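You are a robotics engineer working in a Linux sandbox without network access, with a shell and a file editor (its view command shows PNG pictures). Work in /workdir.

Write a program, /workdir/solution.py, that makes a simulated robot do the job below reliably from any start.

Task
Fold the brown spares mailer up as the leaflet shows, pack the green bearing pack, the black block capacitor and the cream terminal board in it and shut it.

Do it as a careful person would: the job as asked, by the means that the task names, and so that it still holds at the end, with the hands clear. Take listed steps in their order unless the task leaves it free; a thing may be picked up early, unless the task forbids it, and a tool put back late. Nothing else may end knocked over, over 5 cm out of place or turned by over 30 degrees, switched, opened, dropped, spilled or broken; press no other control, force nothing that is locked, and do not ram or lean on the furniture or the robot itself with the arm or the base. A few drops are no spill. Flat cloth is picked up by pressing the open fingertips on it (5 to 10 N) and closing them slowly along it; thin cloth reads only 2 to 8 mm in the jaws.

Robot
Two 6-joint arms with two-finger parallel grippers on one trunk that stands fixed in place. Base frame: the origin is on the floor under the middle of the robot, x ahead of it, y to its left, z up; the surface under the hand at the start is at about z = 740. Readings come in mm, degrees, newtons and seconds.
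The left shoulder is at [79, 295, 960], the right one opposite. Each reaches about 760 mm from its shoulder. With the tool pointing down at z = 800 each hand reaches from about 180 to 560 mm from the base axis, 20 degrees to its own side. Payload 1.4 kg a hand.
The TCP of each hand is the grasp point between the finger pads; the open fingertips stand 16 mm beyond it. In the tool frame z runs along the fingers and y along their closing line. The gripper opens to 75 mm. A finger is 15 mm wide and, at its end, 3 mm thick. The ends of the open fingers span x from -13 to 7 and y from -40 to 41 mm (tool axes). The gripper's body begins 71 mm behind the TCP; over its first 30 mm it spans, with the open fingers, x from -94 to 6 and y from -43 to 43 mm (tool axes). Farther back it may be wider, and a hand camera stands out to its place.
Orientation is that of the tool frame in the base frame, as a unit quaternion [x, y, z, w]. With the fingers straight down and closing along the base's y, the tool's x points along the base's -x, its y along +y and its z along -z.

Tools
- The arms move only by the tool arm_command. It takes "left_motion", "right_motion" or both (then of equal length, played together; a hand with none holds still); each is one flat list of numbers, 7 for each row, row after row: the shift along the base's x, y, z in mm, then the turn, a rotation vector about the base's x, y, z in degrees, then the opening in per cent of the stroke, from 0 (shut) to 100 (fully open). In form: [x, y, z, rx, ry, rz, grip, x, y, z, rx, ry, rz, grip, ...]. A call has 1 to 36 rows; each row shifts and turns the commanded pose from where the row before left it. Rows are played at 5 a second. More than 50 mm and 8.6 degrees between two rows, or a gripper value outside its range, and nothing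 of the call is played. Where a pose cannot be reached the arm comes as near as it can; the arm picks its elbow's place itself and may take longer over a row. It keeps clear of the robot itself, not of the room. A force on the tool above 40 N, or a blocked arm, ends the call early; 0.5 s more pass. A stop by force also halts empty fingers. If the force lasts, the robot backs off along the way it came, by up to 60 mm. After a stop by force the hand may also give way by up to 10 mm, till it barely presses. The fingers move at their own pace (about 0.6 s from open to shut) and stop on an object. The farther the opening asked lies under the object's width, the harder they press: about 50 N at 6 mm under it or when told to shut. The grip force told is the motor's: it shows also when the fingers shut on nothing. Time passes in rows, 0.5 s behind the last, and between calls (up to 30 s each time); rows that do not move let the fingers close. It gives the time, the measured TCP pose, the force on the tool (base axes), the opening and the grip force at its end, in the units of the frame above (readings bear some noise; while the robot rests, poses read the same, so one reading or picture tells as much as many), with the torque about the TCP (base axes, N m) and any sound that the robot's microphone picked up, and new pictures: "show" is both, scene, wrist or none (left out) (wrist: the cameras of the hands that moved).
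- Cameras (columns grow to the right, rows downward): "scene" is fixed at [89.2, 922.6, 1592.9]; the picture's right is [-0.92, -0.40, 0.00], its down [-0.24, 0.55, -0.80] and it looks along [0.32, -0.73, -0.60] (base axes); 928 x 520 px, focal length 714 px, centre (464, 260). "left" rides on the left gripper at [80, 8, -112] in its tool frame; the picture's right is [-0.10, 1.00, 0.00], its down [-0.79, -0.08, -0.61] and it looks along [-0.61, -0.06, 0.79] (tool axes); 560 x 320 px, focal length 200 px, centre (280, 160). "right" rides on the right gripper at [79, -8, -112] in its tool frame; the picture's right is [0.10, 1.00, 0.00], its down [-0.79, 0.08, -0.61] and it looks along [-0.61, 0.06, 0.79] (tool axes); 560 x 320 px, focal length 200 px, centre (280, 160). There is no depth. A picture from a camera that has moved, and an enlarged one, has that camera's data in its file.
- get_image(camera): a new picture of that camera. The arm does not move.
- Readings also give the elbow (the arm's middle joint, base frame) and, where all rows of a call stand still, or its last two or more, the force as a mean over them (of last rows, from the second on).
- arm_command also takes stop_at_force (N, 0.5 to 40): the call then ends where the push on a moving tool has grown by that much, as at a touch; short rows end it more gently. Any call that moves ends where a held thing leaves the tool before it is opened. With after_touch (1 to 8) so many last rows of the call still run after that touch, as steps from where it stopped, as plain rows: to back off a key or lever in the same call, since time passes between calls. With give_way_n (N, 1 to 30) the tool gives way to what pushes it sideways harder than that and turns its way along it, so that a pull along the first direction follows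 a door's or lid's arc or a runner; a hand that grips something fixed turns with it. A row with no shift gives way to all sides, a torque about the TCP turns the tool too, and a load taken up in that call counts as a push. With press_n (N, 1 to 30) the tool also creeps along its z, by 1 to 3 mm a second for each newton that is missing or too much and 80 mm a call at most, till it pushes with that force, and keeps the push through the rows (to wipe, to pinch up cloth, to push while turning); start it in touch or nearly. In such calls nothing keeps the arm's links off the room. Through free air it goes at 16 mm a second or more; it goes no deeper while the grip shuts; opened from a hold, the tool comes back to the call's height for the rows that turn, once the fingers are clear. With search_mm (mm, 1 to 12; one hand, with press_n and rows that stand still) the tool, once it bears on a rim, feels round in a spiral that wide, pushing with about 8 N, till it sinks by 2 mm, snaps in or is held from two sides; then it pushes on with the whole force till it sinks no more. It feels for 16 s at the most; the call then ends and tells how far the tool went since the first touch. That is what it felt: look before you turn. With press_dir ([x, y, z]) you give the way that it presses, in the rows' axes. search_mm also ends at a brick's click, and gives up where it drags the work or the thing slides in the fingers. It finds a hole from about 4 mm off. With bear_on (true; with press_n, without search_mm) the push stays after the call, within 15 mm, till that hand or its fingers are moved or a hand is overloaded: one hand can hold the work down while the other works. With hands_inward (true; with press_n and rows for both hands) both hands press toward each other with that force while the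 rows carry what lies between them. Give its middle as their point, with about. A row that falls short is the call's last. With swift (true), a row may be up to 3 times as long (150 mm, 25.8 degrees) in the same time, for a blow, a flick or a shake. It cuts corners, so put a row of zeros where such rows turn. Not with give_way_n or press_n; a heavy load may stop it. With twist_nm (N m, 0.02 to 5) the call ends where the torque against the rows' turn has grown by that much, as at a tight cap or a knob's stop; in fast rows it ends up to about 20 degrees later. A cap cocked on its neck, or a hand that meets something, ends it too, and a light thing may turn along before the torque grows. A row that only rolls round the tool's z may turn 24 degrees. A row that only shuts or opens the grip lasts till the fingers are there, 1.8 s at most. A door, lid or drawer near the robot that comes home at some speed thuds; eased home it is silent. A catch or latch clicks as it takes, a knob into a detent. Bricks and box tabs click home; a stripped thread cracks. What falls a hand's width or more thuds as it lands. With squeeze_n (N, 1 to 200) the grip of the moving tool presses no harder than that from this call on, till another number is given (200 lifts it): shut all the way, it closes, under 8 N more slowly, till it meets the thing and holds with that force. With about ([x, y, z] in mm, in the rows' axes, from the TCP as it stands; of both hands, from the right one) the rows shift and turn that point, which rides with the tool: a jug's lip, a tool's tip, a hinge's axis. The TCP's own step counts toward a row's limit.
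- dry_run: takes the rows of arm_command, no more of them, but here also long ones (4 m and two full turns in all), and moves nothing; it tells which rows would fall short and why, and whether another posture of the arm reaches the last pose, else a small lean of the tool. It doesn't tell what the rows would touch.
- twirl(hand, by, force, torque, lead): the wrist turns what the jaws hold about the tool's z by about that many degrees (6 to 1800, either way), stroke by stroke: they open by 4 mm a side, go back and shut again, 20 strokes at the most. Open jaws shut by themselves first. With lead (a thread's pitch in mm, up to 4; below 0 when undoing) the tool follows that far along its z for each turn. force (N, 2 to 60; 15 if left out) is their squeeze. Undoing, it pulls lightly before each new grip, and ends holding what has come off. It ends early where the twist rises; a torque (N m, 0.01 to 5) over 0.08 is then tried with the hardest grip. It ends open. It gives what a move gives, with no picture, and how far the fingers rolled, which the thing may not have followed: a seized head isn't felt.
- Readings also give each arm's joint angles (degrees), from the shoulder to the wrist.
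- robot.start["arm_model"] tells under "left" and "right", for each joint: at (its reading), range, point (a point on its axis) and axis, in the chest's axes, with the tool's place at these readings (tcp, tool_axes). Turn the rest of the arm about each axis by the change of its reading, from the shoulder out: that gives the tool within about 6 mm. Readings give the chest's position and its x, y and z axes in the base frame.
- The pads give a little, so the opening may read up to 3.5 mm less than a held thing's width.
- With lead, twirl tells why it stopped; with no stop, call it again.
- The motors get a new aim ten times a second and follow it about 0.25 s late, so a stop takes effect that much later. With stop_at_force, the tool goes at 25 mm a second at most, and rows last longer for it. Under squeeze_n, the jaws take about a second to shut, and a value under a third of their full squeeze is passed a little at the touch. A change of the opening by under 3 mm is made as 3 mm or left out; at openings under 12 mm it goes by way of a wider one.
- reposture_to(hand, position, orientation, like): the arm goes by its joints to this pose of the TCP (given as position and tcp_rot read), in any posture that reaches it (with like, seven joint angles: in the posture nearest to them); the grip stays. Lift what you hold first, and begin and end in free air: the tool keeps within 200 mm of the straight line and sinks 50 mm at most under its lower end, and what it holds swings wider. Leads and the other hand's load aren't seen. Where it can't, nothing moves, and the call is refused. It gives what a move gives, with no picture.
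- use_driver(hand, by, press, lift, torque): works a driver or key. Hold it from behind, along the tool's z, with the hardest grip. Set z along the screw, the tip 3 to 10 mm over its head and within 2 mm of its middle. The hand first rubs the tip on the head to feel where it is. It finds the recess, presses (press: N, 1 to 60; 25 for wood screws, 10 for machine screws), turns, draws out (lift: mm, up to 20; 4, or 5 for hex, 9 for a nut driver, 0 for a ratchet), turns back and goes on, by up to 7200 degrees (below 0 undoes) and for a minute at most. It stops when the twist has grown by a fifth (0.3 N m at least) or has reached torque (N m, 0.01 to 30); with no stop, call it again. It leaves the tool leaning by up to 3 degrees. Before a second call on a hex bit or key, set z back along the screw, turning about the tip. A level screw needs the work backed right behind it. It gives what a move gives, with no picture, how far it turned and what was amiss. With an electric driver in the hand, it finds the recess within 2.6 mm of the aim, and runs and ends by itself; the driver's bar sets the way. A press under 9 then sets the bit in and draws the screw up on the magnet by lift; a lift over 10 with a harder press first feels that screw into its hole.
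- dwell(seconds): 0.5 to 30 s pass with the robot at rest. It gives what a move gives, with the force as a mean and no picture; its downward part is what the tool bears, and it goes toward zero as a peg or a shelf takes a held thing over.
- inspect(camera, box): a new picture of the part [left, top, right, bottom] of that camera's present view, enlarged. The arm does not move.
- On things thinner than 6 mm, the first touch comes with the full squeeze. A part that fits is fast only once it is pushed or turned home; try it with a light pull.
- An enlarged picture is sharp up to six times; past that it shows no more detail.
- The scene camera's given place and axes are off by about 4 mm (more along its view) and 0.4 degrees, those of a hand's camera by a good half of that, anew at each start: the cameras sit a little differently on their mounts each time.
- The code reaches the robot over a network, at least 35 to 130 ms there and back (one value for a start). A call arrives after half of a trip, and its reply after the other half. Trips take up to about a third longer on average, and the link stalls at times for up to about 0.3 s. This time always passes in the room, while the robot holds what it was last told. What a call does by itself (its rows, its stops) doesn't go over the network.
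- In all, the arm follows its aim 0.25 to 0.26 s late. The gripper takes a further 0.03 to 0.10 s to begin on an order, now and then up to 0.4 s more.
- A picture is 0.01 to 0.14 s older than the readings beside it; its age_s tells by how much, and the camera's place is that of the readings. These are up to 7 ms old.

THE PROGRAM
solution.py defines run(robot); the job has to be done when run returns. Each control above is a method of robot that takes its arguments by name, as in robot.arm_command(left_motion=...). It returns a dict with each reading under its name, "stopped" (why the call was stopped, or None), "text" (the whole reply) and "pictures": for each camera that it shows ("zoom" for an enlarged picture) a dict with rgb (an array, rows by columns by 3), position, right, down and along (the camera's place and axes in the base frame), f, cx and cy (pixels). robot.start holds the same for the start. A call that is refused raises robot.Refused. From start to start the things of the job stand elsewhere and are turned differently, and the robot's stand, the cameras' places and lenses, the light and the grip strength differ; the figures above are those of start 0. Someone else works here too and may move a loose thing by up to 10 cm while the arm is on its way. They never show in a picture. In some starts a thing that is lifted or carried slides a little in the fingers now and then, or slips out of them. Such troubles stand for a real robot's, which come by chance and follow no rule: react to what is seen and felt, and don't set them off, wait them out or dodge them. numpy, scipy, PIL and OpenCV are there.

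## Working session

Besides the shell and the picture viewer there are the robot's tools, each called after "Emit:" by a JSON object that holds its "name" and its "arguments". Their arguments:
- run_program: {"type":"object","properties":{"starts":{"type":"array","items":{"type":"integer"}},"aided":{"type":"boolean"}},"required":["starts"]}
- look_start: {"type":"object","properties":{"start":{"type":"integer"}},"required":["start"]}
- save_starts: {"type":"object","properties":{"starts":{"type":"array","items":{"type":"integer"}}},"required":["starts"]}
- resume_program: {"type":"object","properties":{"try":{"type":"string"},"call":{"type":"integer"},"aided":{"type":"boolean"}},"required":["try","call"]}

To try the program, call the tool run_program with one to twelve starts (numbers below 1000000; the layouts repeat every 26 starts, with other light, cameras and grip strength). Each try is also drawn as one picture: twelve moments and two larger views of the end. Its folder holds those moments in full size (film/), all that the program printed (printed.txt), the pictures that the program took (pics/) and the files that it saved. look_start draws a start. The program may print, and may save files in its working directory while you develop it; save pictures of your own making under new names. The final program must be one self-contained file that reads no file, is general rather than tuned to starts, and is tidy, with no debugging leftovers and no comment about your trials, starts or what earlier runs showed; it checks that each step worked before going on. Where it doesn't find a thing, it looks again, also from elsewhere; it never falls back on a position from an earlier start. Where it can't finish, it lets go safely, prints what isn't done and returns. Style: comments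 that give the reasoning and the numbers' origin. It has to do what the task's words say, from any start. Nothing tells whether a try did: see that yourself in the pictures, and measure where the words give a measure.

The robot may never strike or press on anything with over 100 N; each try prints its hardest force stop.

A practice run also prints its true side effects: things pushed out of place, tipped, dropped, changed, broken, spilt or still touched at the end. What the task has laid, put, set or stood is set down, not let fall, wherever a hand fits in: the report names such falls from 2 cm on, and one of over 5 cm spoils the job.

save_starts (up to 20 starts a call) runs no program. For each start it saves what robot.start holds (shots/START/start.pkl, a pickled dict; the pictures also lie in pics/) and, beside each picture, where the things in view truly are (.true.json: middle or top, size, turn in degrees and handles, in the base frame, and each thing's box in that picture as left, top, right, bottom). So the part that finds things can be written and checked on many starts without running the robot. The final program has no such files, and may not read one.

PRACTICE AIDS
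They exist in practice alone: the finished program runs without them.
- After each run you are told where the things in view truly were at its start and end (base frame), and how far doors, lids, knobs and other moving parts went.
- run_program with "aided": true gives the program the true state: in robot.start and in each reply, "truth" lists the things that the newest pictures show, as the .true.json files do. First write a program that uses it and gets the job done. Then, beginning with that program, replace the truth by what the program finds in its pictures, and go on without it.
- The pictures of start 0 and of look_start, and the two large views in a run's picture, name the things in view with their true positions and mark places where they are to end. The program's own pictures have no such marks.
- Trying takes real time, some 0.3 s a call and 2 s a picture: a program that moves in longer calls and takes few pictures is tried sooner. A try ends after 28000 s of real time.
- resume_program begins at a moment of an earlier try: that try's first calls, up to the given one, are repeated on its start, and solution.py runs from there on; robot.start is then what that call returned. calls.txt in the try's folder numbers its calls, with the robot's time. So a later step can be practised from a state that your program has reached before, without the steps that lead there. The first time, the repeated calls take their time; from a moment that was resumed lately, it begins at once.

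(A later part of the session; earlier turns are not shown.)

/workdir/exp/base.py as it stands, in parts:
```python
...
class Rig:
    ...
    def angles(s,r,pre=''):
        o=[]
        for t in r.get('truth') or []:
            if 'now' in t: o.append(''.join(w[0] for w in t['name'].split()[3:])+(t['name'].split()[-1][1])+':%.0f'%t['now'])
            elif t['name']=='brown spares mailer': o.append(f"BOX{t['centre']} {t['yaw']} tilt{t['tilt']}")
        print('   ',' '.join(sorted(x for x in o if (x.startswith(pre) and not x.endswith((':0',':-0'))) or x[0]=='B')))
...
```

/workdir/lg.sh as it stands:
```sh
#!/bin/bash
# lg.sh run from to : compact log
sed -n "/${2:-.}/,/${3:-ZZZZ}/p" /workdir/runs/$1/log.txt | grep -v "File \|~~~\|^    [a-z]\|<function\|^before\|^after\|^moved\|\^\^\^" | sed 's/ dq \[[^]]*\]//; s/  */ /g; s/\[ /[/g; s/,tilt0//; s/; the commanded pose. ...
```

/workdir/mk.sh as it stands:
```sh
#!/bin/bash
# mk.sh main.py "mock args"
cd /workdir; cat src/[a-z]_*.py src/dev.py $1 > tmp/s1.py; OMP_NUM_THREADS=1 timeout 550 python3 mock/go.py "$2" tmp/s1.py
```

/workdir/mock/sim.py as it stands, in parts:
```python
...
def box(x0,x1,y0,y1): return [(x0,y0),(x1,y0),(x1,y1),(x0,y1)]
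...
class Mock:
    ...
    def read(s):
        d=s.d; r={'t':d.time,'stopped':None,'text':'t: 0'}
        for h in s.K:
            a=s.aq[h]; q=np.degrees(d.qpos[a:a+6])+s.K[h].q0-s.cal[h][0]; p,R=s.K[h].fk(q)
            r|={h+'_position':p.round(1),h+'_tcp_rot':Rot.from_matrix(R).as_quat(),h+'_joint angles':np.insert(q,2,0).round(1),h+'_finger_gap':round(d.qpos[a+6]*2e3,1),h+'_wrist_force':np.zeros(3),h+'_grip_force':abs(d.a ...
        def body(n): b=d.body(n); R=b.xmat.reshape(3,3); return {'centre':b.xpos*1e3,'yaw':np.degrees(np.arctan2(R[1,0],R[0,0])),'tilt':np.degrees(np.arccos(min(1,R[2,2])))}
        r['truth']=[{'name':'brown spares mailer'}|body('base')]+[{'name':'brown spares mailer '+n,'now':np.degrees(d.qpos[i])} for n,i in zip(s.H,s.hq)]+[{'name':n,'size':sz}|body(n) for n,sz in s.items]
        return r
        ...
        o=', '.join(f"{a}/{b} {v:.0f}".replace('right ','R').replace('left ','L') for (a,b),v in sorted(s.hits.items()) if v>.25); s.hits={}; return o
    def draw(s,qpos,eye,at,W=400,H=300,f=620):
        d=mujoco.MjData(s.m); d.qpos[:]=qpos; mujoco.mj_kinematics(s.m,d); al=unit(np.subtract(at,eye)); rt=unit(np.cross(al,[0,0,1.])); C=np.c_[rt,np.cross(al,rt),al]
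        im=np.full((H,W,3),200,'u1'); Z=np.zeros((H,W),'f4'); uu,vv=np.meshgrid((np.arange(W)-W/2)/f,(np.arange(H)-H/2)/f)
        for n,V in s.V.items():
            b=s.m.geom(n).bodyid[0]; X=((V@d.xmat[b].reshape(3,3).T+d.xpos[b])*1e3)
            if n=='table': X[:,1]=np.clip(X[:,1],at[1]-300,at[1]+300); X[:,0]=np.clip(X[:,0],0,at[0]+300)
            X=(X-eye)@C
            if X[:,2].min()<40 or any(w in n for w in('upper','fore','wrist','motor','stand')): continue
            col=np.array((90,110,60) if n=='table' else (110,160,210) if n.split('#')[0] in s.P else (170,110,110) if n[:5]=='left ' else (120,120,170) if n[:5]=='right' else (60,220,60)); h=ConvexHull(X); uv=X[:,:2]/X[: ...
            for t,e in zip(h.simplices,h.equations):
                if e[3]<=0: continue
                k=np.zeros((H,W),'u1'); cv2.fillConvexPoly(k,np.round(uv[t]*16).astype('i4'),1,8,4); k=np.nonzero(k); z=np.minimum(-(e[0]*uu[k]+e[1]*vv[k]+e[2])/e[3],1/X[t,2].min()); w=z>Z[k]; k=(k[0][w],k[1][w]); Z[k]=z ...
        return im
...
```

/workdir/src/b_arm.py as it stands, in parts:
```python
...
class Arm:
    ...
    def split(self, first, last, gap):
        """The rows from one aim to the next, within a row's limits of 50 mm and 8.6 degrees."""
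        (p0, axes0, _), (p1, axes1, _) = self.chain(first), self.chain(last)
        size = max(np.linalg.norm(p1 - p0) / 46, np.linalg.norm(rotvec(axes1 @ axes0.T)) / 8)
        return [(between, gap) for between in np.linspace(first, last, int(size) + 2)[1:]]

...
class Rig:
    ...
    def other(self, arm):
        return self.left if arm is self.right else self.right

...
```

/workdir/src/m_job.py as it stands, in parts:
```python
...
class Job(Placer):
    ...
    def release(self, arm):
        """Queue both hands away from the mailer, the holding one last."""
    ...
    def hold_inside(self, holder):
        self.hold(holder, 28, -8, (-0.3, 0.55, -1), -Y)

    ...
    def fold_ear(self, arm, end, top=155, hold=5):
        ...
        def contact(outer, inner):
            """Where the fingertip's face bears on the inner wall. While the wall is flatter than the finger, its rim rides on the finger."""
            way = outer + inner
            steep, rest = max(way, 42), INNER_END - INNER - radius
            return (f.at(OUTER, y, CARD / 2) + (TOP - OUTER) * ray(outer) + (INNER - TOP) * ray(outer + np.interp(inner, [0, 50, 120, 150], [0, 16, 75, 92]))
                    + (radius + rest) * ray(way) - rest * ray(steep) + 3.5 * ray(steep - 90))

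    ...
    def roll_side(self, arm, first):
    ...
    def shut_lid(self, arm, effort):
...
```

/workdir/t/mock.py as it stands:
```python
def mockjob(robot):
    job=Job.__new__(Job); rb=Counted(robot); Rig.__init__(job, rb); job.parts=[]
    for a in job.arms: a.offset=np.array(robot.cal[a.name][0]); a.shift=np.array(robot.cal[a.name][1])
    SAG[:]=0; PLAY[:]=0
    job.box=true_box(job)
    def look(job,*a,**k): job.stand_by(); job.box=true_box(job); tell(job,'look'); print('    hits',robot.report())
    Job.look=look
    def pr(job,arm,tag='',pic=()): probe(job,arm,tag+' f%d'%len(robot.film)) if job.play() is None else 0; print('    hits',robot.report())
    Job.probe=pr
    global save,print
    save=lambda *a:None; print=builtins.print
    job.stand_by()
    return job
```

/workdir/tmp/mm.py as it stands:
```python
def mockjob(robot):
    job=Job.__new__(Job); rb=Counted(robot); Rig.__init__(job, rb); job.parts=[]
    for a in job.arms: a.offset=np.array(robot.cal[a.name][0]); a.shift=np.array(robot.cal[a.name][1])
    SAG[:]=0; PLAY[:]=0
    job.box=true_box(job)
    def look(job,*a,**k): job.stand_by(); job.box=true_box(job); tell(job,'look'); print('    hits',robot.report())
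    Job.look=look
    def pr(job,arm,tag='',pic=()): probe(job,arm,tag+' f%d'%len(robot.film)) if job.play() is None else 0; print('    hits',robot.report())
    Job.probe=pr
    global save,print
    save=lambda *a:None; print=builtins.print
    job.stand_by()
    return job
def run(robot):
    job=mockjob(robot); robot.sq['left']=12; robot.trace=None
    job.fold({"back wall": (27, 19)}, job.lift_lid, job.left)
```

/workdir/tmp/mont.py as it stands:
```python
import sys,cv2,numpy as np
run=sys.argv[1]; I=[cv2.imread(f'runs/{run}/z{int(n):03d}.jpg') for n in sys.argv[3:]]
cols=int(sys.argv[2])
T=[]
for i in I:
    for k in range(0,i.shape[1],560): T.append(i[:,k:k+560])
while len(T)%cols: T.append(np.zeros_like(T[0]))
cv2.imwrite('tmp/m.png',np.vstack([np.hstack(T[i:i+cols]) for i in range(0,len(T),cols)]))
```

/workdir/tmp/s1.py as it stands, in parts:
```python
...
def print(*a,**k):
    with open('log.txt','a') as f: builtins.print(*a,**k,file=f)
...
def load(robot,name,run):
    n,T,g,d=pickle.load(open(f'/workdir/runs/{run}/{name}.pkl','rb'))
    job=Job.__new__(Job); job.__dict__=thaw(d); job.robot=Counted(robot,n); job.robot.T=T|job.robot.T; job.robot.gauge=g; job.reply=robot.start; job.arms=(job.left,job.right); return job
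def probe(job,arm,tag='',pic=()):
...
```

View /workdir/tmp/m.png

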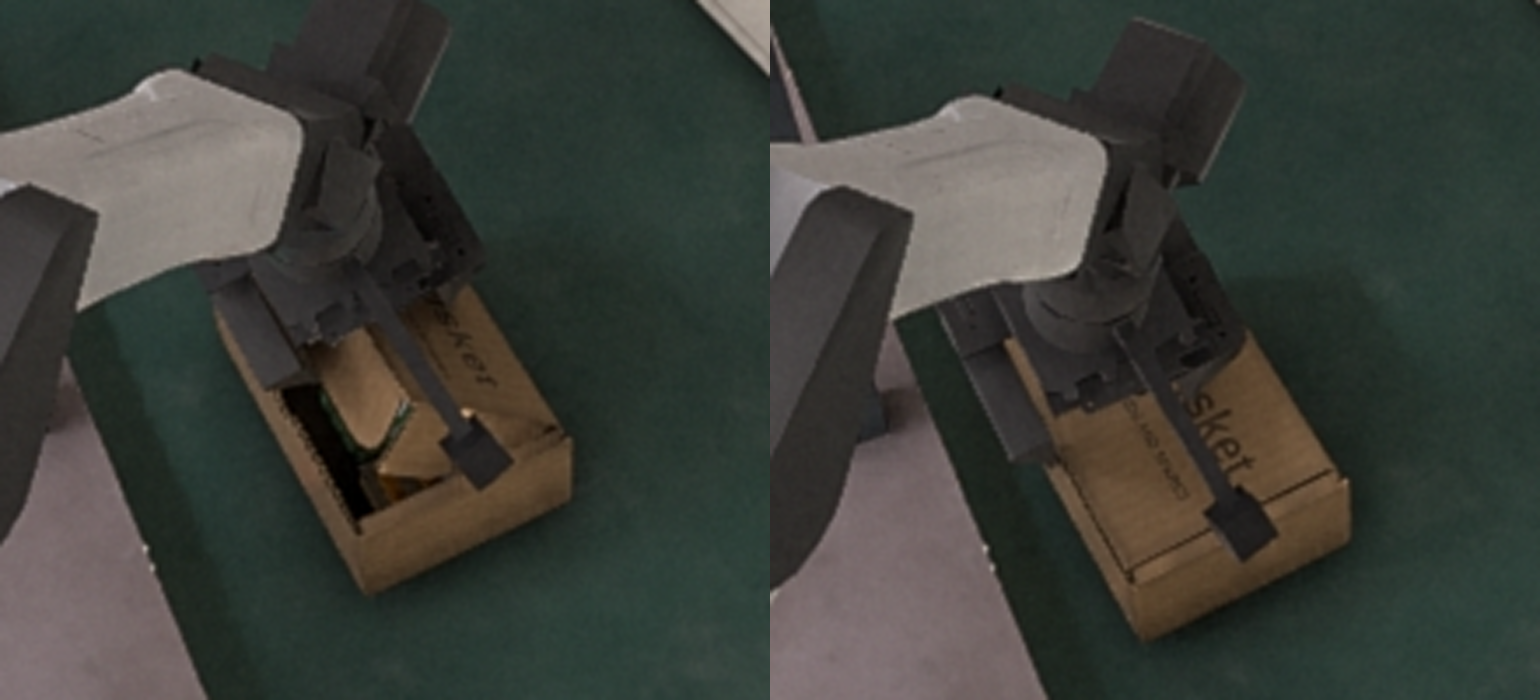

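```bash
cd /workdir; cat mock/go.py; cat > t/m1.py <<'E'
def run(robot):
    job=mockjob(robot); robot.trace=None
    job.box.angles['lid']+=5; job.box.angles['tuck']-=4; job.box.centre+=[2,0]
    job.shut_lid(job.right,0); job.look()
E
cat t/mock.py t/m1.py > tmp/mm.py; time ./mk.sh tmp/mm.py "blank=(420,-2,-86),edge=300,rigid=True,angles={'lid':-15,'tuck':54,'left lid wing':93,'right lid wing':93},items=[('a',(128,50,20),(418,-2,-86))]"
```

```text
# go.py "Mock args" [film indices] [eye] : run solution.py on my mock
import sys,time,traceback
exec(open('/workdir/mock/sim.py').read())
G={}; exec(compile(open(sys.argv[2] if len(sys.argv)>2 else '/workdir/solution.py').read(),'solution.py','exec'),G)
m=eval('Mock('+sys.argv[1]+')'); t=time.time()
try: G['run'](m)
except Exception: print(''.join(traceback.format_exc().splitlines(True)[-7:]))
print('wall %.0f s, film %d'%(time.time()-t,len(m.film))); pickle.dump(m.film,open('/workdir/tmp/film.pkl','wb')); open('/workdir/tmp/args','w').write(sys.argv[1])
[31 113 f51] c10 t13 box(420,-2,-86,tilt0) BW89 FW90 LBE89 LFE90 LIW94 LLW93 LOW90 LWT86 lid30 RBE89 RFE90 RIW94 RLW93 ROW90 RWT86 tuck116
      r tip [  3.    0.6 123.7] miss [ 1.1  0.6 -0. ] F [ 0.3  2.5 -3.7] dq [ 0.1  0.  -0.1  0.1  0.7 -0.1] gap 50.1
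    hits Rtip/tuck 4
[53 f66] c16 t18 box(420,-2,-86,tilt0) lid55 tuck112
      r tip [  2.9 -20.9  93.5] miss [-0.2  7.   0.4] F [-0.5  2.6 -4.6] dq [-0.3  0.3 -0.1 -1.4  0.4 -0.6] gap 50.4
    hits lid/Rtip 9, Rtip/tuck 4
[65 f71] c18 t20 box(420,-2,-86,tilt1) lid69
      r tip [  3.1 -25.   76.1] miss [0.3 7.6 2.6] F [-0.6  3.5 -5. ] dq [-0.5  0.3 -0.3 -1.2  0.5 -0.4] gap 50.5
    hits lid/Rtip 7, Rtip/tuck 4
[shut f82] c19 t22 box(424,-2,-86,tilt0) lid93 tuck86
      r tip [  4.9 -32.3  59.9] miss [-1.5 -5.2  4. ] F [ 0.3 -1.1 -6.5] dq [ 0.2 -0.5 -0.2  1.2 -0.8  0.8] gap 72.0
    hits front wall/Rtip 4, lid/Rtip 8, Rtip/tuck 5
[look] c21 t34 box(424,-2,-86,tilt0) 
    hits lid/Rtip 7
wall 14 s, film 103
real	0m17.812s
user	0m12.383s
sys	0m0.345s
```

```bash
cd /workdir; for s in 18 1 15; do echo "=== $s"; ./lg.sh 056_start$s 'CHECKPOINT walls' 'CHECKPOINT s2' | grep -v "^\[down\|^gap\|^slid\|^felt\|^\[under\|CHECKP" | sed 's/ | d(.*//; s/ F \[[^]]*\]//' | cut -c1-150; done; cat runs/056_start1/printed.txt | tail -5; ls runs/056_start1/*.txt
```

```text
=== 18

== walls done, cpu 19
[flat] c200 t464 box(436,-8,-93) BW74 FW86 RBE147  r tip [54.1 32.4 23.9] miss [-0.2 0.8 -3.9] gap 0.0
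[flat] c204 t476 box(436,-8,-93) FW78 RBE86 RFE154  r tip [52.3 -36.4 21.8] miss [1.7 3.2 -1.8] gap 0.0
[look RFE RBE] c209 t489 box(436,-8,-93) RFE88  share 0.88 (436,-8,-93) RFE83 RBE86 FW81 BW74
lean 20 force 18.0 landed 5.0 0.7
 !! 218 stopped in row 8 (right hand): the held thing left the tool
[rolled] c219 t513 box(440,-3,-95) BW81 RBE93 RFE105 RIW8  r tip [154.2 -14.1 16.4] miss [5.8 4.1 9. ] gap 48.6
[look RIW] c226 t522 box(440,-2,-96) BW83 FW77 RBE86 RFE88  share 0.87 (439,-2,-96) RIW9
[flat] c230 t533 box(440,-2,-96) BW75 LBE145  l tip [54.5 32.1 21.6] miss [-0.6 1.1 -1.6] gap 0.0
[flat] c234 t546 box(440,-2,-96) LBE85 LFE155  l tip [52.6 -36.9 22.4] miss [1.3 3.7 -2.4] gap 0.0
[look LFE LBE] c239 t558 box(440,-2,-96) LFE88  share 0.91 (440,-2,-96) LFE84 LBE86 FW82 BW75
lean 20 force 18.0 landed 7.0 1.8
[rolled] c252 t584 box(438,-6,-97) FW92 LBE99 LFE119 LIW2  l tip [150.3 -4. 21.6] miss [8.8 -6. 3.8] gap 54.9
[look LIW] c257 t590 box(437,-7,-96) BW76 FW84 LBE85 LFE88  share 0.91 (437,-7,-96) LIW7
RETRY ['left inner wall']
lean 20 force 20.0 landed 6.5 1.8
[rolled] c269 t613 box(434,-12,-98) FW92 LFE101 LIW31 LWT17  l tip [160.3 -6.7 28.4] miss [-4.1 -3.3 -1.8] gap 55.3
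[look LIW] c274 t620 box(434,-22,-97) BW80 FW86 LFE88 LIW8 LWT-1  share 0.95 (434,-21,-96) LIW10
[propped] c284 t651 box(432,-17,-98) BW88 LBE90 LFE90 LIW36 LOW90 LWT57  l tip [73.2 -18. 44.3] miss [-3.3 4. 5.8] gap 63.0
[rolled] c285 t654 box(430,-21,-96,tilt1) BW90 LIW59 LWT99  l tip [79.2 -22.1 24.2] miss [1. 8.1 5.3] gap 33.2
[pinched] c287 t655 box(430,-14,-97) LIW95 LWT74  l tip [87.5 -21.8 23. ] miss [-2.5 7.8 5. ] gap 16.4
 !! 289 heard: click, click
[look LOW LWT LIW] c295 t667 box(430,-11,-96) FW88  share 0.97 (432,-10,-96) LOW90 LWT82 LIW98
[propped] c304 t690 box(432,-10,-97) lid-30 RBE90 RIW28 ROW90 RWT65  r tip [73.1 -20.3 44.4] miss [-3.2 6.3 5.8] gap 63.0
[rolled] c305 t693 box(433,-8,-97) RFE90 RIW59 RWT99  r tip [76. -18.1 24.8] miss [4.2 4.1 4.6] gap 31.8
[pinched] c307 t695 box(432,-12,-96) RIW87 RWT80  r tip [82.2 -15.7 26.1] miss [2.8 1.8 1.9] gap 17.1
 !! 310 heard: click, click
[look ROW RWT RIW] c316 t708 box(431,-12,-96)   share 0.57 (431,-9,-96) ROW91 RWT83 RIW98
[look ROW RWT RIW] c319 t708 box(431,-12,-96)   share 0.64 (431,-9,-96) ROW91 RWT81 RIW98
[look ROW RWT RIW] c323 t717 box(431,-12,-96)   share 0.54 (433,-14,-95) ROW118 RWT2 RIW10
[look ROW RWT RIW] c327 t722 box(431,-12,-96)   share 0.27 (462,-14,-96) ROW75 RWT2 RIW10
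Traceback (most recent call last):
<run_path>.Stuck: the mailer was lost from sight

[failed] c330 t722 box(431,-12,-96)   r tip [183.6 37.3 261.2] miss [1.2 2.2 1.3] gap 74.9
=== 1

== walls done, cpu 17
[flat] c179 t410 box(419,-13,-85) BW69 RBE145  r tip [54.8 35. 25.2] miss [-0.8 -1.8 -5.2] gap 0.0
[flat] c184 t424 box(419,-13,-85) BW67 FW77 RBE84 RFE149  r tip [54.3 -33.9 20.4] miss [-0.4 0.7 -0.4] gap 0.0
[look RFE RBE] c189 t436 box(419,-13,-85) RFE85  share 0.94 (420,-13,-85) RFE90 RBE85 FW80 BW68
lean 20 force 18.0 landed 5.8 0.4
[rolled] c200 t459 box(420,-6,-86) BW73 RBE99 RFE97 RIW8  r tip [159.4 -12.5 17.8] miss [-0.6 2.6 7.5] gap 53.3
[look RIW] c205 t465 box(420,-6,-87) BW76 RBE85 RFE85  share 0.94 (421,-6,-87) RIW9
[flat] c211 t478 box(420,-6,-87) BW30 LBE126  l tip [53.7 34.3 21.9] miss [0.3 -1.1 -1.9] gap 0.0
[flat] c216 t491 box(420,-6,-87) BW41 LBE74 LFE152  l tip [52.9 -36.6 22.2] miss [1. 3.4 -2.2] gap 0.0
[look LFE LBE] c221 t504 box(420,-6,-87) LFE87  share 0.90 (421,-6,-87) LFE82 LBE74 FW80 BW41
lean 20 force 18.0 landed 4.2 0.1
[rolled] c231 t522 box(421,-9,-86) LFE98 LIW34 LWT9  l tip [163.4 -11. 19. ] miss [-5. 1.1 6.3] gap 56.7
[look LIW] c236 t530 box(420,-10,-85) LFE87 LIW11 LWT1  share 0.92 (422,-10,-85) LIW12
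[propped] c252 t566 box(428,-3,-78) BW46 FW69 LBE111 LFE121 LIW48 LOW99 LWT22 RBE112  l tip [68.5 -15.5 53.4] miss [1.4 1.5 -3.3] gap 63.2
[rolled] c253 t568 box(433,-8,-78) BW52 FW60 LBE130 LFE151 LIW51 LOW111 RBE118  l tip [47.1 -9. 60.1] miss [33. -5. -30.7] gap 32.8
[pinched] c255 t570 box(433,-8,-78) BW47 FW56 LBE137 LFE154 LIW34 LOW115 LWT48  l tip [51.9 -7.7 57. ] miss [33.1 -6.2 -29. ] gap 0.0
[look LOW LWT LIW] c264 t582 box(424,30,-83) FW67 LBE83 LFE93 LIW27 LOW69 LWT30 RBE85  share 0.67 (424,30,-83) LOW61 LWT83 LIW98
[look LOW LWT LIW] c267 t582 box(424,30,-83)   share 0.73 (423,29,-83) LOW61 LWT83 LIW98
RETRY side 0
[propped] c278 t618 box(432,37,-77) BW44 FW72 LBE113 LFE116 LIW38 LOW97 LWT36 RBE110  l tip [68.4 -16.7 52.7] miss [1.5 2.7 -2.6] gap 63.2
[rolled] c279 t620 box(437,31,-77) BW53 FW57 LBE139 LFE153 LOW114 RBE120  l tip [46.5 -10.6 56. ] miss [33.6 -3.4 -26.6] gap 32.5
[pinched] c281 t622 box(438,31,-77) BW45 FW51 LBE147 LFE158 LIW28 LOW119 LWT50 RBE118  l tip [56.1 -2.6 54.9] miss [28.9 -11.4 -26.8] gap 7.0
[look LOW LWT LIW] c290 t634 box(438,31,-76) BW34 FW61 LBE89 LFE94 LOW74 LWT37 RBE85  share 0.67 (438,32,-77) LOW57 LWT83 LIW99
[look LOW LWT LIW] c293 t634 box(438,31,-76)   share 0.74 (437,31,-76) LOW59 LWT82 LIW98
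RETRY side 0
 !! 295 left hand OOR: row 11 (row 11: the arm would meet the robot's body; short by 7.0 mm and 0.0 degrees)
TROUBLE Stopped('an arm fell short of its pose')
[look LOW LWT LIW] c303 t657 box(438,32,-76) BW41 FW78  share 0.60 (440,31,-77) LOW66 LWT82 LIW98
[look LOW LWT LIW] c306 t657 box(438,32,-76)   share 0.80 (441,31,-77) LOW66 LWT82 LIW98
RETRY side 0
TROUBLE OutOfReach("the right hand can't reach [571. -107. 800.]")
[look LOW LWT LIW] c322 t692 box(438,32,-77)   share 0.74 (438,34,-77) LOW58 LWT82 LIW98
RETRY side 0
Traceback (most recent call last):
<run_path>.Stuck: the left side wall did not latch

[failed] c325 t692 box(438,32,-77)   r tip [214.1 -195.7 296. ] miss [0.2 1.2 -8.1] gap 74.6
=== 15

== walls done, cpu 16
[flat] c183 t383 box(416,-20,-84) RBE146  r tip [53.5 31.8 21.3] miss [0.5 1.4 -1.3] gap 0.0
[flat] c188 t396 box(416,-20,-84) FW78 RBE86 RFE153  r tip [54.4 -35.8 18. ] miss [-0.5 2.6 2. ] gap 0.0
[look RFE RBE] c193 t409 box(416,-20,-84) RBE74 RFE86  share 0.90 (417,-19,-84) RFE84 RBE78 FW82 BW69
lean 20 force 18.0 landed 4.2 1.7
[rolled] c204 t432 box(417,-18,-84) BW87 FW72 RBE87 RFE124  r tip [156.5 -24. 17.8] miss [3.9 14. 7.6] gap 50.0
[look RIW] c209 t438 box(418,-17,-84) BW77 FW71 RFE86  share 0.77 (418,-16,-84) RIW2
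RETRY ['right inner wall']
lean 20 force 20.0 landed 7.4 1.5
[rolled] c222 t461 box(421,-13,-86) BW89 RBE102 RFE119 RIW7  r tip [153.6 -18.1 19. ] miss [4.8 8.1 7.6] gap 51.4
[look RIW] c227 t467 box(420,-12,-87) BW77 RBE86 RFE86  share 0.94 (420,-11,-87) RIW7
RETRY ['right inner wall']
lean 20 force 22.0 landed 7.1 1.9
[rolled] c241 t492 box(431,3,-93) BW92 RBE92 RFE102 RIW50 RWT4  r tip [154. -20.9 23. ] miss [-1.7 10.9 4.7] gap 50.0
[look RIW] c246 t498 box(432,3,-93) BW77 RBE86 RFE86 RIW21 RWT2  share 0.91 (432,3,-93) RIW20
[flat] c251 t510 box(432,3,-93) BW72 LBE145  l tip [53.9 31.6 20.5] miss [0. 1.6 -0.5] gap 0.0
[flat] c256 t524 box(432,3,-93) FW77 LBE86 LFE152  l tip [52.1 -35.4 23.6] miss [1.9 2.2 -3.6] gap 0.0
[look LFE LBE] c261 t536 box(432,3,-93) LFE87  share 0.93 (433,3,-93) LFE90 LBE87 FW80 BW72
lean 20 force 18.0 landed 4.5 0.5
[rolled] c273 t560 box(434,-3,-92) BW79 LBE102 LFE109 LIW6  l tip [153.3 -14.5 18.1] miss [3.3 4.6 7.2] gap 51.8
[look LIW] c278 t567 box(433,-5,-91) BW77 LBE86 LFE87  share 0.93 (433,-4,-91) LIW7
RETRY ['left inner wall']
lean 20 force 20.0 landed 5.7 0.7
[rolled] c290 t589 box(443,-18,-86) BW91 LBE89 LFE100 LIW46 LWT2  l tip [156.3 -19.8 20.2] miss [-2.4 9.8 6.3] gap 52.6
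[look LIW] c295 t596 box(443,-18,-86) BW77 LBE86 LFE87 LIW18 LWT-0  share 0.93 (442,-18,-86) LIW17
[propped] c311 t631 box(437,-12,-88) BW84 LBE90 LFE90 LIW59 LOW90 LWT39 RLW-3  l tip [74.9 -21.1 42.2] miss [-5. 7.1 7.9] gap 63.1
[rolled] c312 t634 box(436,-14,-86) LIW118 LWT45 RLW-2  l tip [85.4 -21.5 19.4] miss [-5.2 7.5 10. ] gap 31.8
[pinched] c314 t635 box(435,-10,-87) LIW124 LWT54  l tip [93.8 -21.8 20. ] miss [-8.8 7.8 8. ] gap 9.9
[look LOW LWT LIW] c323 t648 box(414,-14,-82) LBE86 LFE87 LIW69 LOW52 LWT33  share 0.80 (415,-12,-82) LOW49 LWT81 LIW97
RETRY side 0
[propped] c333 t679 box(408,-9,-84,tilt1) BW80 LBE98 LIW78 LOW78  l tip [75.8 -23.7 38.9] miss [-5.9 9.7 11.2] gap 62.9
 !! 334 stopped in row 4 (left hand): the held thing left the tool
[rolled] c335 t683 box(408,-9,-82) BW85 LBE90 LFE90 LIW115 LOW90 LWT48 lid-8  l tip [84.7 -21.7 18.5] miss [-4.6 7.7 10.9] gap 32.2
[pinched] c337 t685 box(404,-5,-83) LIW122 LWT57  l tip [94. -24.8 16.8] miss [-9. 10.9 11.2] gap 8.5
[look LOW LWT LIW] c348 t699 box(375,-3,-80,tilt71) BW83 LBE86 LFE87 LIW70 LOW52 LWT34  share 0.21 (442,19,-81) LOW52 LWT82 LIW98
[look LOW LWT LIW] c351 t699 box(375,-3,-80,tilt71)   share 0.26 (442,23,-82) LOW52 LWT83 LIW99
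[look LOW LWT LIW] c355 t707 box(375,-3,-80,tilt71)   share 0.23 (443,26,-84) LOW46 LWT81 LIW98
[look LOW LWT LIW] c359 t712 box(375,-3,-80,tilt71) BW75  share 0.03 (318,70,-60) LOW90 LWT80 LIW97
Traceback (most recent call last):
<run_path>.Stuck: the mailer was lost from sight

[failed] c362 t712 box(375,-3,-80,tilt71)   r tip [172.7 14.7 263.3] miss [1.5 -1.3 1.2] gap 74.6
    ~~~~~~~~~~~~~~~^^^^^^^^^^^^^^^^^
  File "solution.py", line 1948, in latch_side
    raise Stuck(f"the {side}side wall did not latch")
<run_path>.Stuck: the left side wall did not latch

runs/056_start1/calls.txt
runs/056_start1/log.txt
runs/056_start1/printed.txt
```

```bash
cd /workdir; python3 tmp/mont.py 056_start1 3 205 221; for s in 1 6; do ./lg.sh 056_start$s 'CHECKPOINT prised' 'CHECKPOINT walls' | grep "^\[look\|^\[flat\|lifted" | sed 's/ | d(.*//; s/ F \[[^]]*\]//' | cut -c1-150; done; ./lg.sh 056_start6 'CHECKPOINT walls' 'CHECKPOINT ears' | grep "^\[look\|^\[flat" | sed 's/ | d(.*//; s/ F \[[^]]*\]//' | cut -c1-150; python3 -c "
import pickle;s=pickle.load(open('shots/0/start.pkl','rb'));print(s['arm_model']['left']['range'])"
```

```text
[look LLW] c131 t306 box(409,-8,-88)   share 0.99 (410,-7,-88) LLW13
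[lifted] c143 t325 box(409,-7,-88) BW57 LLW40 lid-3  l tip [95.9 111. 115.9] miss [-1.6 -5.5 -2.4] gap 2.6
[look BW] c149 t334 box(409,-7,-88) BW24 LLW20 lid1  share 0.96 (410,-8,-88) BW24 lid1 LLW18
[flat] c156 t349 box(411,-9,-90) BW135 lid-15  l tip [67.7 30.7 35.7] miss [-1.7 -4. -1.2] gap 0.0
[look BW] c161 t365 box(411,-9,-90) BW136 LBE2 lid-16 RBE-4  share 0.96 (413,-10,-90) BW77 lid-3
[flat] c171 t383 box(418,-13,-85) FW138 LFE-6 RFE-6  r tip [42. -16.7 32.7] miss [-2. -3. -3.2] gap 0.0
[look FW] c176 t399 box(418,-13,-85) FW83 LFE-0 RFE-0  share 0.95 (420,-13,-85) FW85 BW73
[look RLW] c131 t310 box(397,-11,-87)   share 0.92 (397,-11,-88) RLW16
[lifted] c142 t328 box(397,-11,-87) BW59 lid-4 RLW40  r tip [97.3 109.1 116.2] miss [-3. -3.6 -2.7] gap 2.6
[look BW] c148 t336 box(397,-11,-87) BW25 lid0 RLW19  share 0.90 (397,-11,-88) BW24 lid1 RLW18
[flat] c156 t353 box(399,-9,-85) BW136 LBE-3 lid-11 RBE-3  r tip [68.3 30.6 35.7] miss [-2.3 -3.9 -1.3] gap 0.0
[look BW] c161 t368 box(398,-9,-85) LBE-5 RBE-5  share 0.87 (400,-9,-86) BW78 lid1
[look ] c168 t380 box(408,-8,-86) BW79 LBE-1 lid-0 RBE2  share 0.95 (410,-7,-86) BW72
[flat] c180 t399 box(408,-8,-86) FW145 LFE-23 RFE-23  r tip [42.4 -21.5 29.9] miss [-2.4 1.9 -0.4] gap 0.0
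[look FW] c185 t414 box(409,-8,-86) LFE-13 RFE-13  share 0.83 (410,-7,-86) FW87 BW72
[flat] c189 t425 box(409,-8,-86) BW35 FW87 RBE128  r tip [51.9 30.7 23.1] miss [2. 2.5 -3. ] gap 0.0
[flat] c194 t439 box(409,-8,-85) BW47 FW79 RBE75 RFE157  r tip [53.2 -37.3 21.2] miss [0.8 4.2 -1.2] gap 0.0
[look RFE RBE] c199 t452 box(409,-8,-86) RFE89  share 0.84 (410,-7,-86) RFE86 RBE75 FW72 BW46
[look RIW] c215 t482 box(409,-1,-87) BW48 RFE89 RIW12 RWT-1  share 0.89 (410,-1,-87) RIW12
[flat] c219 t492 box(410,-1,-87) BW11 LBE97  l tip [53.7 33.7 20.5] miss [0.2 -0.5 -0.5] gap 0.0
[flat] c224 t505 box(410,-1,-87) BW18 LBE56 LFE154  l tip [55.1 -36.1 21.1] miss [-1.1 2.8 -1.2] gap 0.0
[look LFE LBE] c229 t517 box(410,-1,-87,tilt1) LFE90  share 0.93 (411,-2,-87) LFE95 LBE53 FW84 BW18
[flat] c231 t532 box(410,-1,-87) BW-0 LBE77  l tip [52.8 31.3 31.7] miss [1.1 1.9 -11.7] gap 0.0
[look LFE LBE] c236 t544 box(411,-1,-87,tilt10) LBE56  share 0.65 (420,-0,-87) LFE-1 LBE50 FW91 BW-2
[look LFE LBE] c239 t544 box(411,-1,-87,tilt10)   share 0.71 (418,-1,-87) LFE-0 LBE49 FW93 BW-1
[flat] c246 t570 box(410,-1,-87) LBE90  l tip [48.5 26.1 28.3] miss [5.4 7.1 -8.3] gap 0.0
[flat] c252 t585 box(411,-1,-87) BW8 LBE56 LFE147  l tip [55. -37.3 19.3] miss [-1. 3.8 0.2] gap 0.0
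[look LFE LBE] c257 t597 box(412,-1,-87,tilt9) LFE90  share 0.64 (420,-0,-87) LFE-0 LBE49 FW91 BW-2
[look LFE LBE] c260 t597 box(412,-1,-87,tilt9)   share 0.76 (417,-1,-87) LFE-0 LBE49 FW93 BW-1
[flat] c265 t620 box(411,-1,-87) BW-0 LBE84  l tip [50.2 27. 29.4] miss [3.7 6.1 -9.4] gap 0.0
[flat] c271 t635 box(412,0,-87) BW8 LBE56 LFE150  l tip [54.4 -37.7 23.5] miss [-0.3 4.3 -4. ] gap 0.0
[look LFE LBE] c276 t647 box(413,0,-87,tilt10) LFE90  share 0.64 (421,-1,-87) LFE-1 LBE49 FW90 BW-3
[look LFE LBE] c279 t647 box(413,0,-87,tilt10)   share 0.79 (419,-1,-87) LFE-1 LBE49 FW93 BW-2
[[-148.0, 173.0], [-88.0, 118.0], [0.0, 0.0], [2.0, 175.0], [-88.0, 88.0], [2.0, 178.0], [-118.0, 118.0]]
```

View /workdir/tmp/m.png

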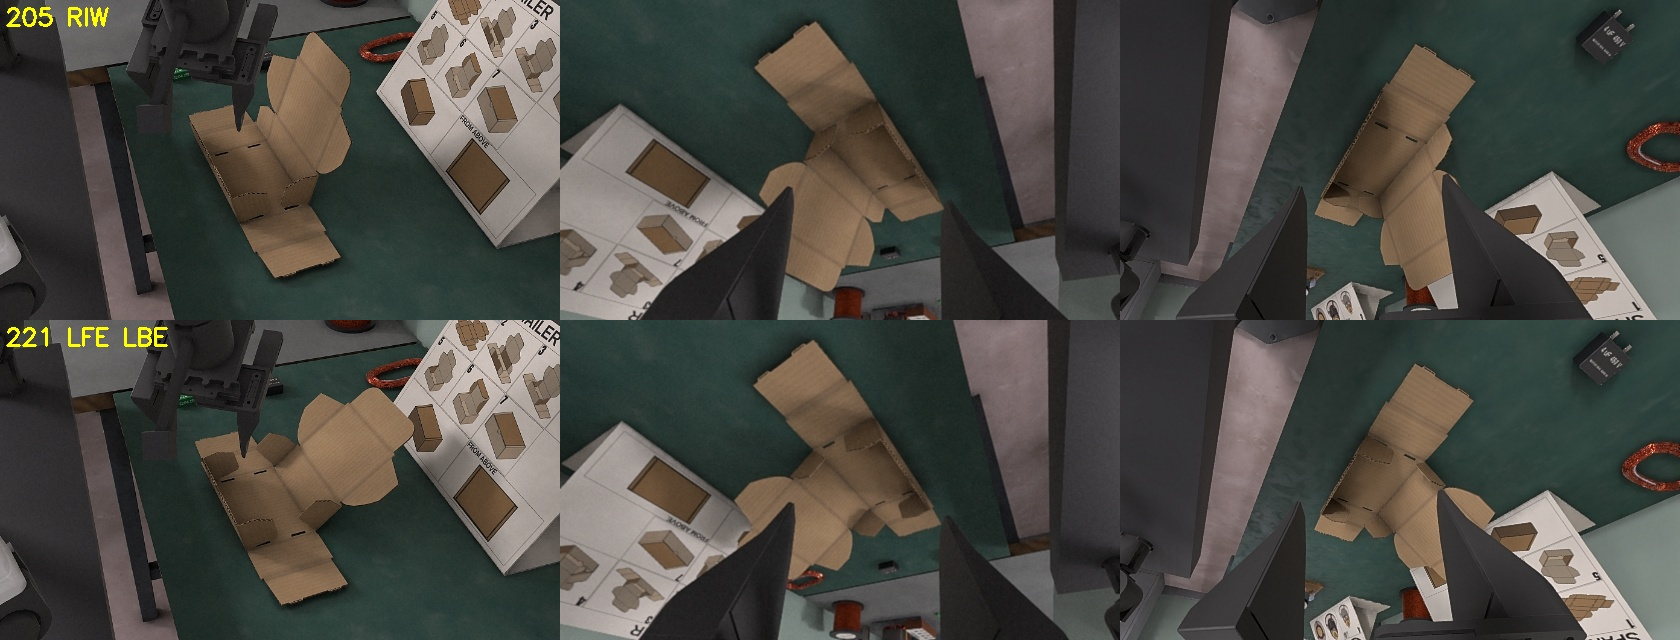

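```bash
cd /workdir; cat > t/m1.py <<'E'
def run(robot):
    job=mockjob(robot); robot.trace=None
    for arm in (job.left,job.right):
        job.hold_inside(job.other(arm)); job.probe(job.other(arm),'hold')
        job.fold_ear(arm,1); job.probe(arm,'back')
        job.fold_ear(arm,-1); job.probe(arm,'front')
        job.release(arm); job.look()
E
cat t/mock.py t/m1.py > tmp/mm.py; time ./mk.sh tmp/mm.py "blank=(420,-6,-87),edge=300,angles={'lid':0,'back wall':76,'front wall':84,'left lid wing':20,'left inner wall':12}" | grep -v "tip \[" | cut -c1-250
```

```text
[hold f32] c2 t7 box(420,-6,-87,tilt0) BW74 FW84 LIW12 LLW20
    hits base/Rtip 18
[flat f62] c4 t14 box(420,-7,-87,tilt0) BW59 LBE115
    hits base/Rtip 29, Lback ear/Ltip 21, Lbody/Linner wall 12
[back f70] c6 t20 box(421,-8,-88,tilt0) BW71 LBE66
    hits base/Rtip 32, Lback ear/Ltip 20
[flat f95] c11 t27 box(430,-31,-89,tilt0) FW89 LFE40 LIW8 LWT-6
    hits base/Rtip 58, front wall/Rfinger 1, Lbody/Linner wall 51, Lbody/table 22, Lfinger/Linner wall 13, Lfront ear/Ltip 4
[front f105] c13 t34 box(430,-36,-88,tilt0) FW84 LFE20 LIW12 LWT-0
    hits base/Rtip 73, Lbody/Linner wall 49, Lbody/table 7, Lfront ear/Ltip 4
[look] c14 t39 box(430,-36,-88,tilt0) 
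    hits base/Rtip 19
[hold f148] c15 t43 box(430,-36,-88,tilt0) 
    hits base/Ltip 15
[flat f177] c17 t50 box(430,-36,-88,tilt0) RBE149
    hits base/Ltip 16, Rback ear/Rtip 3
[back f185] c19 t56 box(430,-36,-88,tilt0) RBE86
    hits base/Ltip 16, Rback ear/Rtip 2
[flat f205] c21 t61 box(430,-36,-88,tilt0) FW82 RFE146
    hits base/Ltip 16, Rfront ear/Rtip 3
[front f213] c23 t68 box(430,-36,-88,tilt0) FW84 RFE84
    hits base/Ltip 16, Rfront ear/Rtip 2
[look] c24 t73 box(430,-36,-88,tilt0) 
    hits base/Ltip 16
wall 44 s, film 239
real	0m45.712s
user	0m45.346s
sys	0m0.167s
```

```bash
cd /workdir; cat > t/m1.py <<'E'
def run(robot):
    job=mockjob(robot); robot.trace=None
    for arm in (job.left,):
        job.hold_inside(job.other(arm)); job.probe(job.other(arm),'hold')
        robot.trace='left'
        job.fold_ear(arm,1); job.probe(arm,'back')
E
cat t/mock.py t/m1.py > tmp/mm.py; time ./mk.sh tmp/mm.py "blank=(420,-6,-87),edge=300,angles={'lid':0,'back wall':76,'front wall':84,'left lid wing':20}" | sed 's#base/Rtip [0-9]*##' | cut -c1-150
```

```text
[hold f32] c2 t7 box(420,-6,-87,tilt0) BW74 FW84 LLW20
      r tip [ 28.4 -10.4   5.7] miss [-0.4  2.4  0.3] F [ -0.    0.2 -13.6] dq [-0.2  0.2 -0.1 -0.5 -0.2 -0.1] gap -1.1
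    hits 
    f32 [-216.7  -97.6  295. ] 
    f33 [-209.2  -84.9  284.3] 
    f34 [-197.3  -65.7  268.2] 
    f35 [-183.   -40.7  252.5] 
    f36 [-170.9  -17.5  234.6] 
    f37 [-161.1    4.2  216.1] 
    f38 [-153.5   24.   197.4] 
    f39 [-148.1   41.8  178.5] 
    f40 [-145.    57.1  159.4] 
    f41 [-143.9   69.8  140.4] 
    f42 [-144.9   79.6  121.4] 
    f43 [-147.7   86.3  102.5] 
    f44 [-152.1   89.8   83.9] 
    f45 [-158.    90.1   65.6] 
    f46 [-158.4   89.6   45.2] 
    f47 [-152.5   89.5   28.5] 
    f48 [-149.7   88.9   19.8] 
    f49 [-140.8   90.1   20.4] 
    f50 [-123.9   87.8   19. ] 
    f51 [-119.5   77.7   15.2] 
    f52 [-122.6   68.4   18.2]  Lback ear/Ltip 0
    f53 [-124.6   57.6   19.5]  Lback ear/Ltip 1
    f54 [-123.7   47.4   19.9]  Lback ear/Ltip 2
    f55 [-118.4   38.2   20.6]  Lback ear/Ltip 2
    f56 [-108.8   29.2   20.9]  Lback ear/Ltip 2
    f57 [-96.7  23.9  21.3]  Lback ear/Ltip 2
    f58 [-83.8  23.1  21.8]  Lback ear/Ltip 2
    f59 [-71.7  27.9  23.4]  Lback ear/Ltip 2
    f60 [-62.5  37.6  23.6]  Lback ear/Ltip 3
    f61 [-57.2  38.3  22.3]  Lback ear/Ltip 2
[flat f62] c4 t14 box(420,-6,-87,tilt0) LBE151
      l tip [57.2 38.3 22.4] miss [-3.3 -5.1 -2.4] F [-1.8  0.4 -0.7] dq [ 0.5  0.3  0.   0.4 -0.3 -0.1] gap -1.0
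    hits , Lback ear/Ltip 4
    f62 [-56.7  37.9  22.1]  Lback ear/Ltip 2
    f63 [-61.9  28.   20.4]  Lback ear/Ltip 2
    f64 [-76.8  19.7  20.8] 
    f65 [-92.1  20.7  20.8] 
    f66 [-110.5   21.4   22.1] 
    f67 [-130.4   20.9   24.8] 
    f68 [-150.5   22.2   28.5] 
    f69 [-160.4   21.    30.4] 
[back f70] c6 t20 box(420,-6,-87,tilt0) LBE87
      l tip [160.5  21.1  30.4] miss [-1.  -0.6 -0.4] F [-0.6  0.1 -0.2] dq [ 0.1  0.1 -0.   0.   0.   0.1] gap -1.0
    hits , Lback ear/Ltip 2
wall 15 s, film 70
real	0m16.266s
user	0m15.525s
sys	0m0.142s
```

```bash
cd /workdir; python3 - <<'E'
s=open('mock/sim.py').read()
if 'def near' not in s:
    s=s.replace("    def draw(s,","""    def near(s,a=0,b=None,margin=22,skip=('tip',)):
        m=s.m; d=mujoco.MjData(m); old=m.geom_margin.copy(); m.geom_margin[:]=margin/1e3; m.body_margin[:]=margin/1e3; o={}
        for i in range(a,len(s.film) if b is None else b):
            d.qpos[:]=s.film[i][1]; mujoco.mj_kinematics(m,d); mujoco.mj_collision(m,d)
            for c in range(d.ncon):
                N=sorted(m.geom(int(g)).name.split('#')[0] for g in d.contact[c].geom); W=[x.split()[-1] for x in N]; v=d.contact[c].dist*1e3
                if v<margin and any(w in('tip','finger','body','motor','motor5','stalk','camera','wrist','fore','upper') for w in W) and not any(w in skip for w in W): o[tuple(N)]=min(o.get(tuple(N),(99,0)),(v,i))
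        m.geom_margin[:]=old; m.body_margin[:]=0
        return ', '.join(f"{a}/{b} {v:.0f}@{i}".replace('right ','R').replace('left ','L') for (a,b),(v,i) in sorted(o.items(),key=lambda e:e[1][1]))
    def draw(s,""")
    open('mock/sim.py','w').write(s)
E
cat > t/m1.py <<'E'
def run(robot):
    job=mockjob(robot); robot.trace=None
    job.roll_side(job.left,True); job.look()
    print(robot.near(0,None,30,('tip','finger')))
E
cat t/mock.py t/m1.py > tmp/mm.py; time ./mk.sh tmp/mm.py "blank=(420,-6,-87),edge=300,angles={'lid':0,'back wall':76,'front wall':80,'left lid wing':20,'left inner wall':12,'right inner wall':12,**{a+b:86 for a in('left ','right ') for b in('front ear','back ear')}}" | cut -c1-900; sed -n '/^27[0-9]\|^28[0-9]\|^29[0-5]/p' runs/056_start18/calls.txt | tr '\n' ';'
```

```text
felt 0.2
[under f70] c6 t16 box(420,-6,-87,tilt0) BW74 FW80 LBE86 LFE86 LIW15 LLW20 LOW3 LWT3 RBE86 RFE86 RIW12
      l tip [192.  -16.1   7. ] miss [ 3.   2.1 -0.9] F [-0.1 -0.2  0.4] dq [-0.3  0.  -0.1 -0.   0.4 -0.1] gap -1.0
    hits base/Rtip 16, front wall/Ltip 4, Linner wall/Ltip 1, Ltip/table 4
[propped f129] c11 t29 box(420,-1,-88,tilt0) BW89 LBE89 LIW32 LOW79 LWT73 lid-2 RLW-3
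      l tip [ 76.1 -18.7  42. ] miss [-6.2  4.7  8.1] F [ 0.7 -1.2 -0.2] dq [-0.2 -0.1 -0.4 -1.5 -1.7  0.7] gap 62.9
    hits back wall/Rtip 3, base/Rtip 17, Linner wall/Ltip 3, Louter wall/Ltip 4, Rbody/Rlid wing 8
[rolled f140] c12 t32 box(419,1,-88,tilt0) FW82 LFE93 LIW82 LOW90 LWT75 RLW-1
      l tip [ 86.8 -20.1  29.3] miss [-6.7  6.1  0.1] F [-0.4  1.3 -5.8] dq [-0.1  0.2 -0.2 -1.9 -0.3  0.6] gap 33.4
    hits back wall/Rtip 2, Lfinger/Louter wall 6, Linner wall/Ltip 8, Louter wall/Ltip 7, Rbody/Rlid wing 9
[pinched f147] c13 t33 box(418,0,-88,tilt0) BW88 LFE90 LIW117 LWT62 lid-0
      l tip [ 92.2 -20.4  30.3] miss [-7.2  6.4 -2.3] F [-0.7  1.7 -4.9] dq [ 0.5  1.  -0.3 -2.4  0.8  0.9] gap 9.1
    hits back wall/Rtip 2, Lfinger/Louter wall 14, Linner wall/Ltip 29, Louter wall/Ltip 15, Rbody/Rlid wing 4
[down -7 f151] c14 t34 box(418,0,-88,tilt0) LIW107 LWT73
      l tip [ 93.8 -20.3  29.7] miss [-6.9  6.3 -2.4] F [ 1.   0.8 -8.3] dq [ 0.1  0.7 -0.1 -2.5  0.   0.8] gap 13.6
    hits back wall/Rtip 1, Lfinger/Louter wall 15, Linner wall/Ltip 22, Louter wall/Ltip 17, Rbody/Rlid wing 3
[down -14 f153] c15 t35 box(418,0,-88,tilt0) LIW98 LWT83
      l tip [ 95.4 -20.3  29.1] miss [-6.6  6.3 -2. ] F [ 1.   0.4 -7. ] dq [ 0.1  0.5 -0.1 -2.3  0.2  0.5] gap 17.8
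    hits back wall/Rtip 2, Lfinger/Louter wall 16, Linner wall/Ltip 25, Louter wall/Ltip 17, Rbody/Rlid wing 3
[down -21 f156] c16 t36 box(418,0,-88,tilt0) FW83 LIW92 LWT89
      l tip [ 96.7 -20.2  28.8] miss [-6.2  6.2 -1.8] F [ 0.8  0.2 -6.1] dq [ 0.2  0.5 -0.2 -2.2  0.5  0.1] gap 22.0
    hits back wall/Rtip 2, Lfinger/Louter wall 15, Linner wall/Ltip 28, Louter wall/Ltip 16, Rbody/Rlid wing 3
[look] c19 t43 box(417,3,-88,tilt0) LIW105 LWT70
    hits Lfinger/Linner wall 11, Lfinger/Louter wall 14, Linner wall/Ltip 23, Louter wall/Ltip 22, Rbody/Rlid wing 3
front wall/Rbody 3@37, Lcamera/stand 16@45, Lbody/table 11@62, Rbody/Rfront ear 3@81, Rbody/Rlid wing -0@125, Lbody/Llid wing 17@127, front wall/Lbody 17@155
wall 24 s, film 185
270 617.7 s arm_command;271 620.3 s arm_command;272 620.5 s inspect;273 620.8 s inspect;274 621.0 s inspect;275 627.0 s arm_command;276 632.4 s arm_command;277 633.9 s arm_command;278 635.0 s arm_command;279 636.0 s arm_command;280 636.9 s arm_command;281 638.1 s arm_command;282 646.4 s arm_command;283 649.1 s arm_command;284 650.8 s arm_command;285 653.5 s arm_command;286 655.4 s arm_command;287 655.5 s get_image;288 657.3 s arm_command;289 658.6 s arm_command;290 660.7 s arm_command;291 662.9 s arm_command;292 666.7 s arm_command;293 666.8 s inspect;294 667.1 s inspect;295 667.3 s inspect;
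real	0m24.992s
user	0m24.598s
sys	0m0.168s
```

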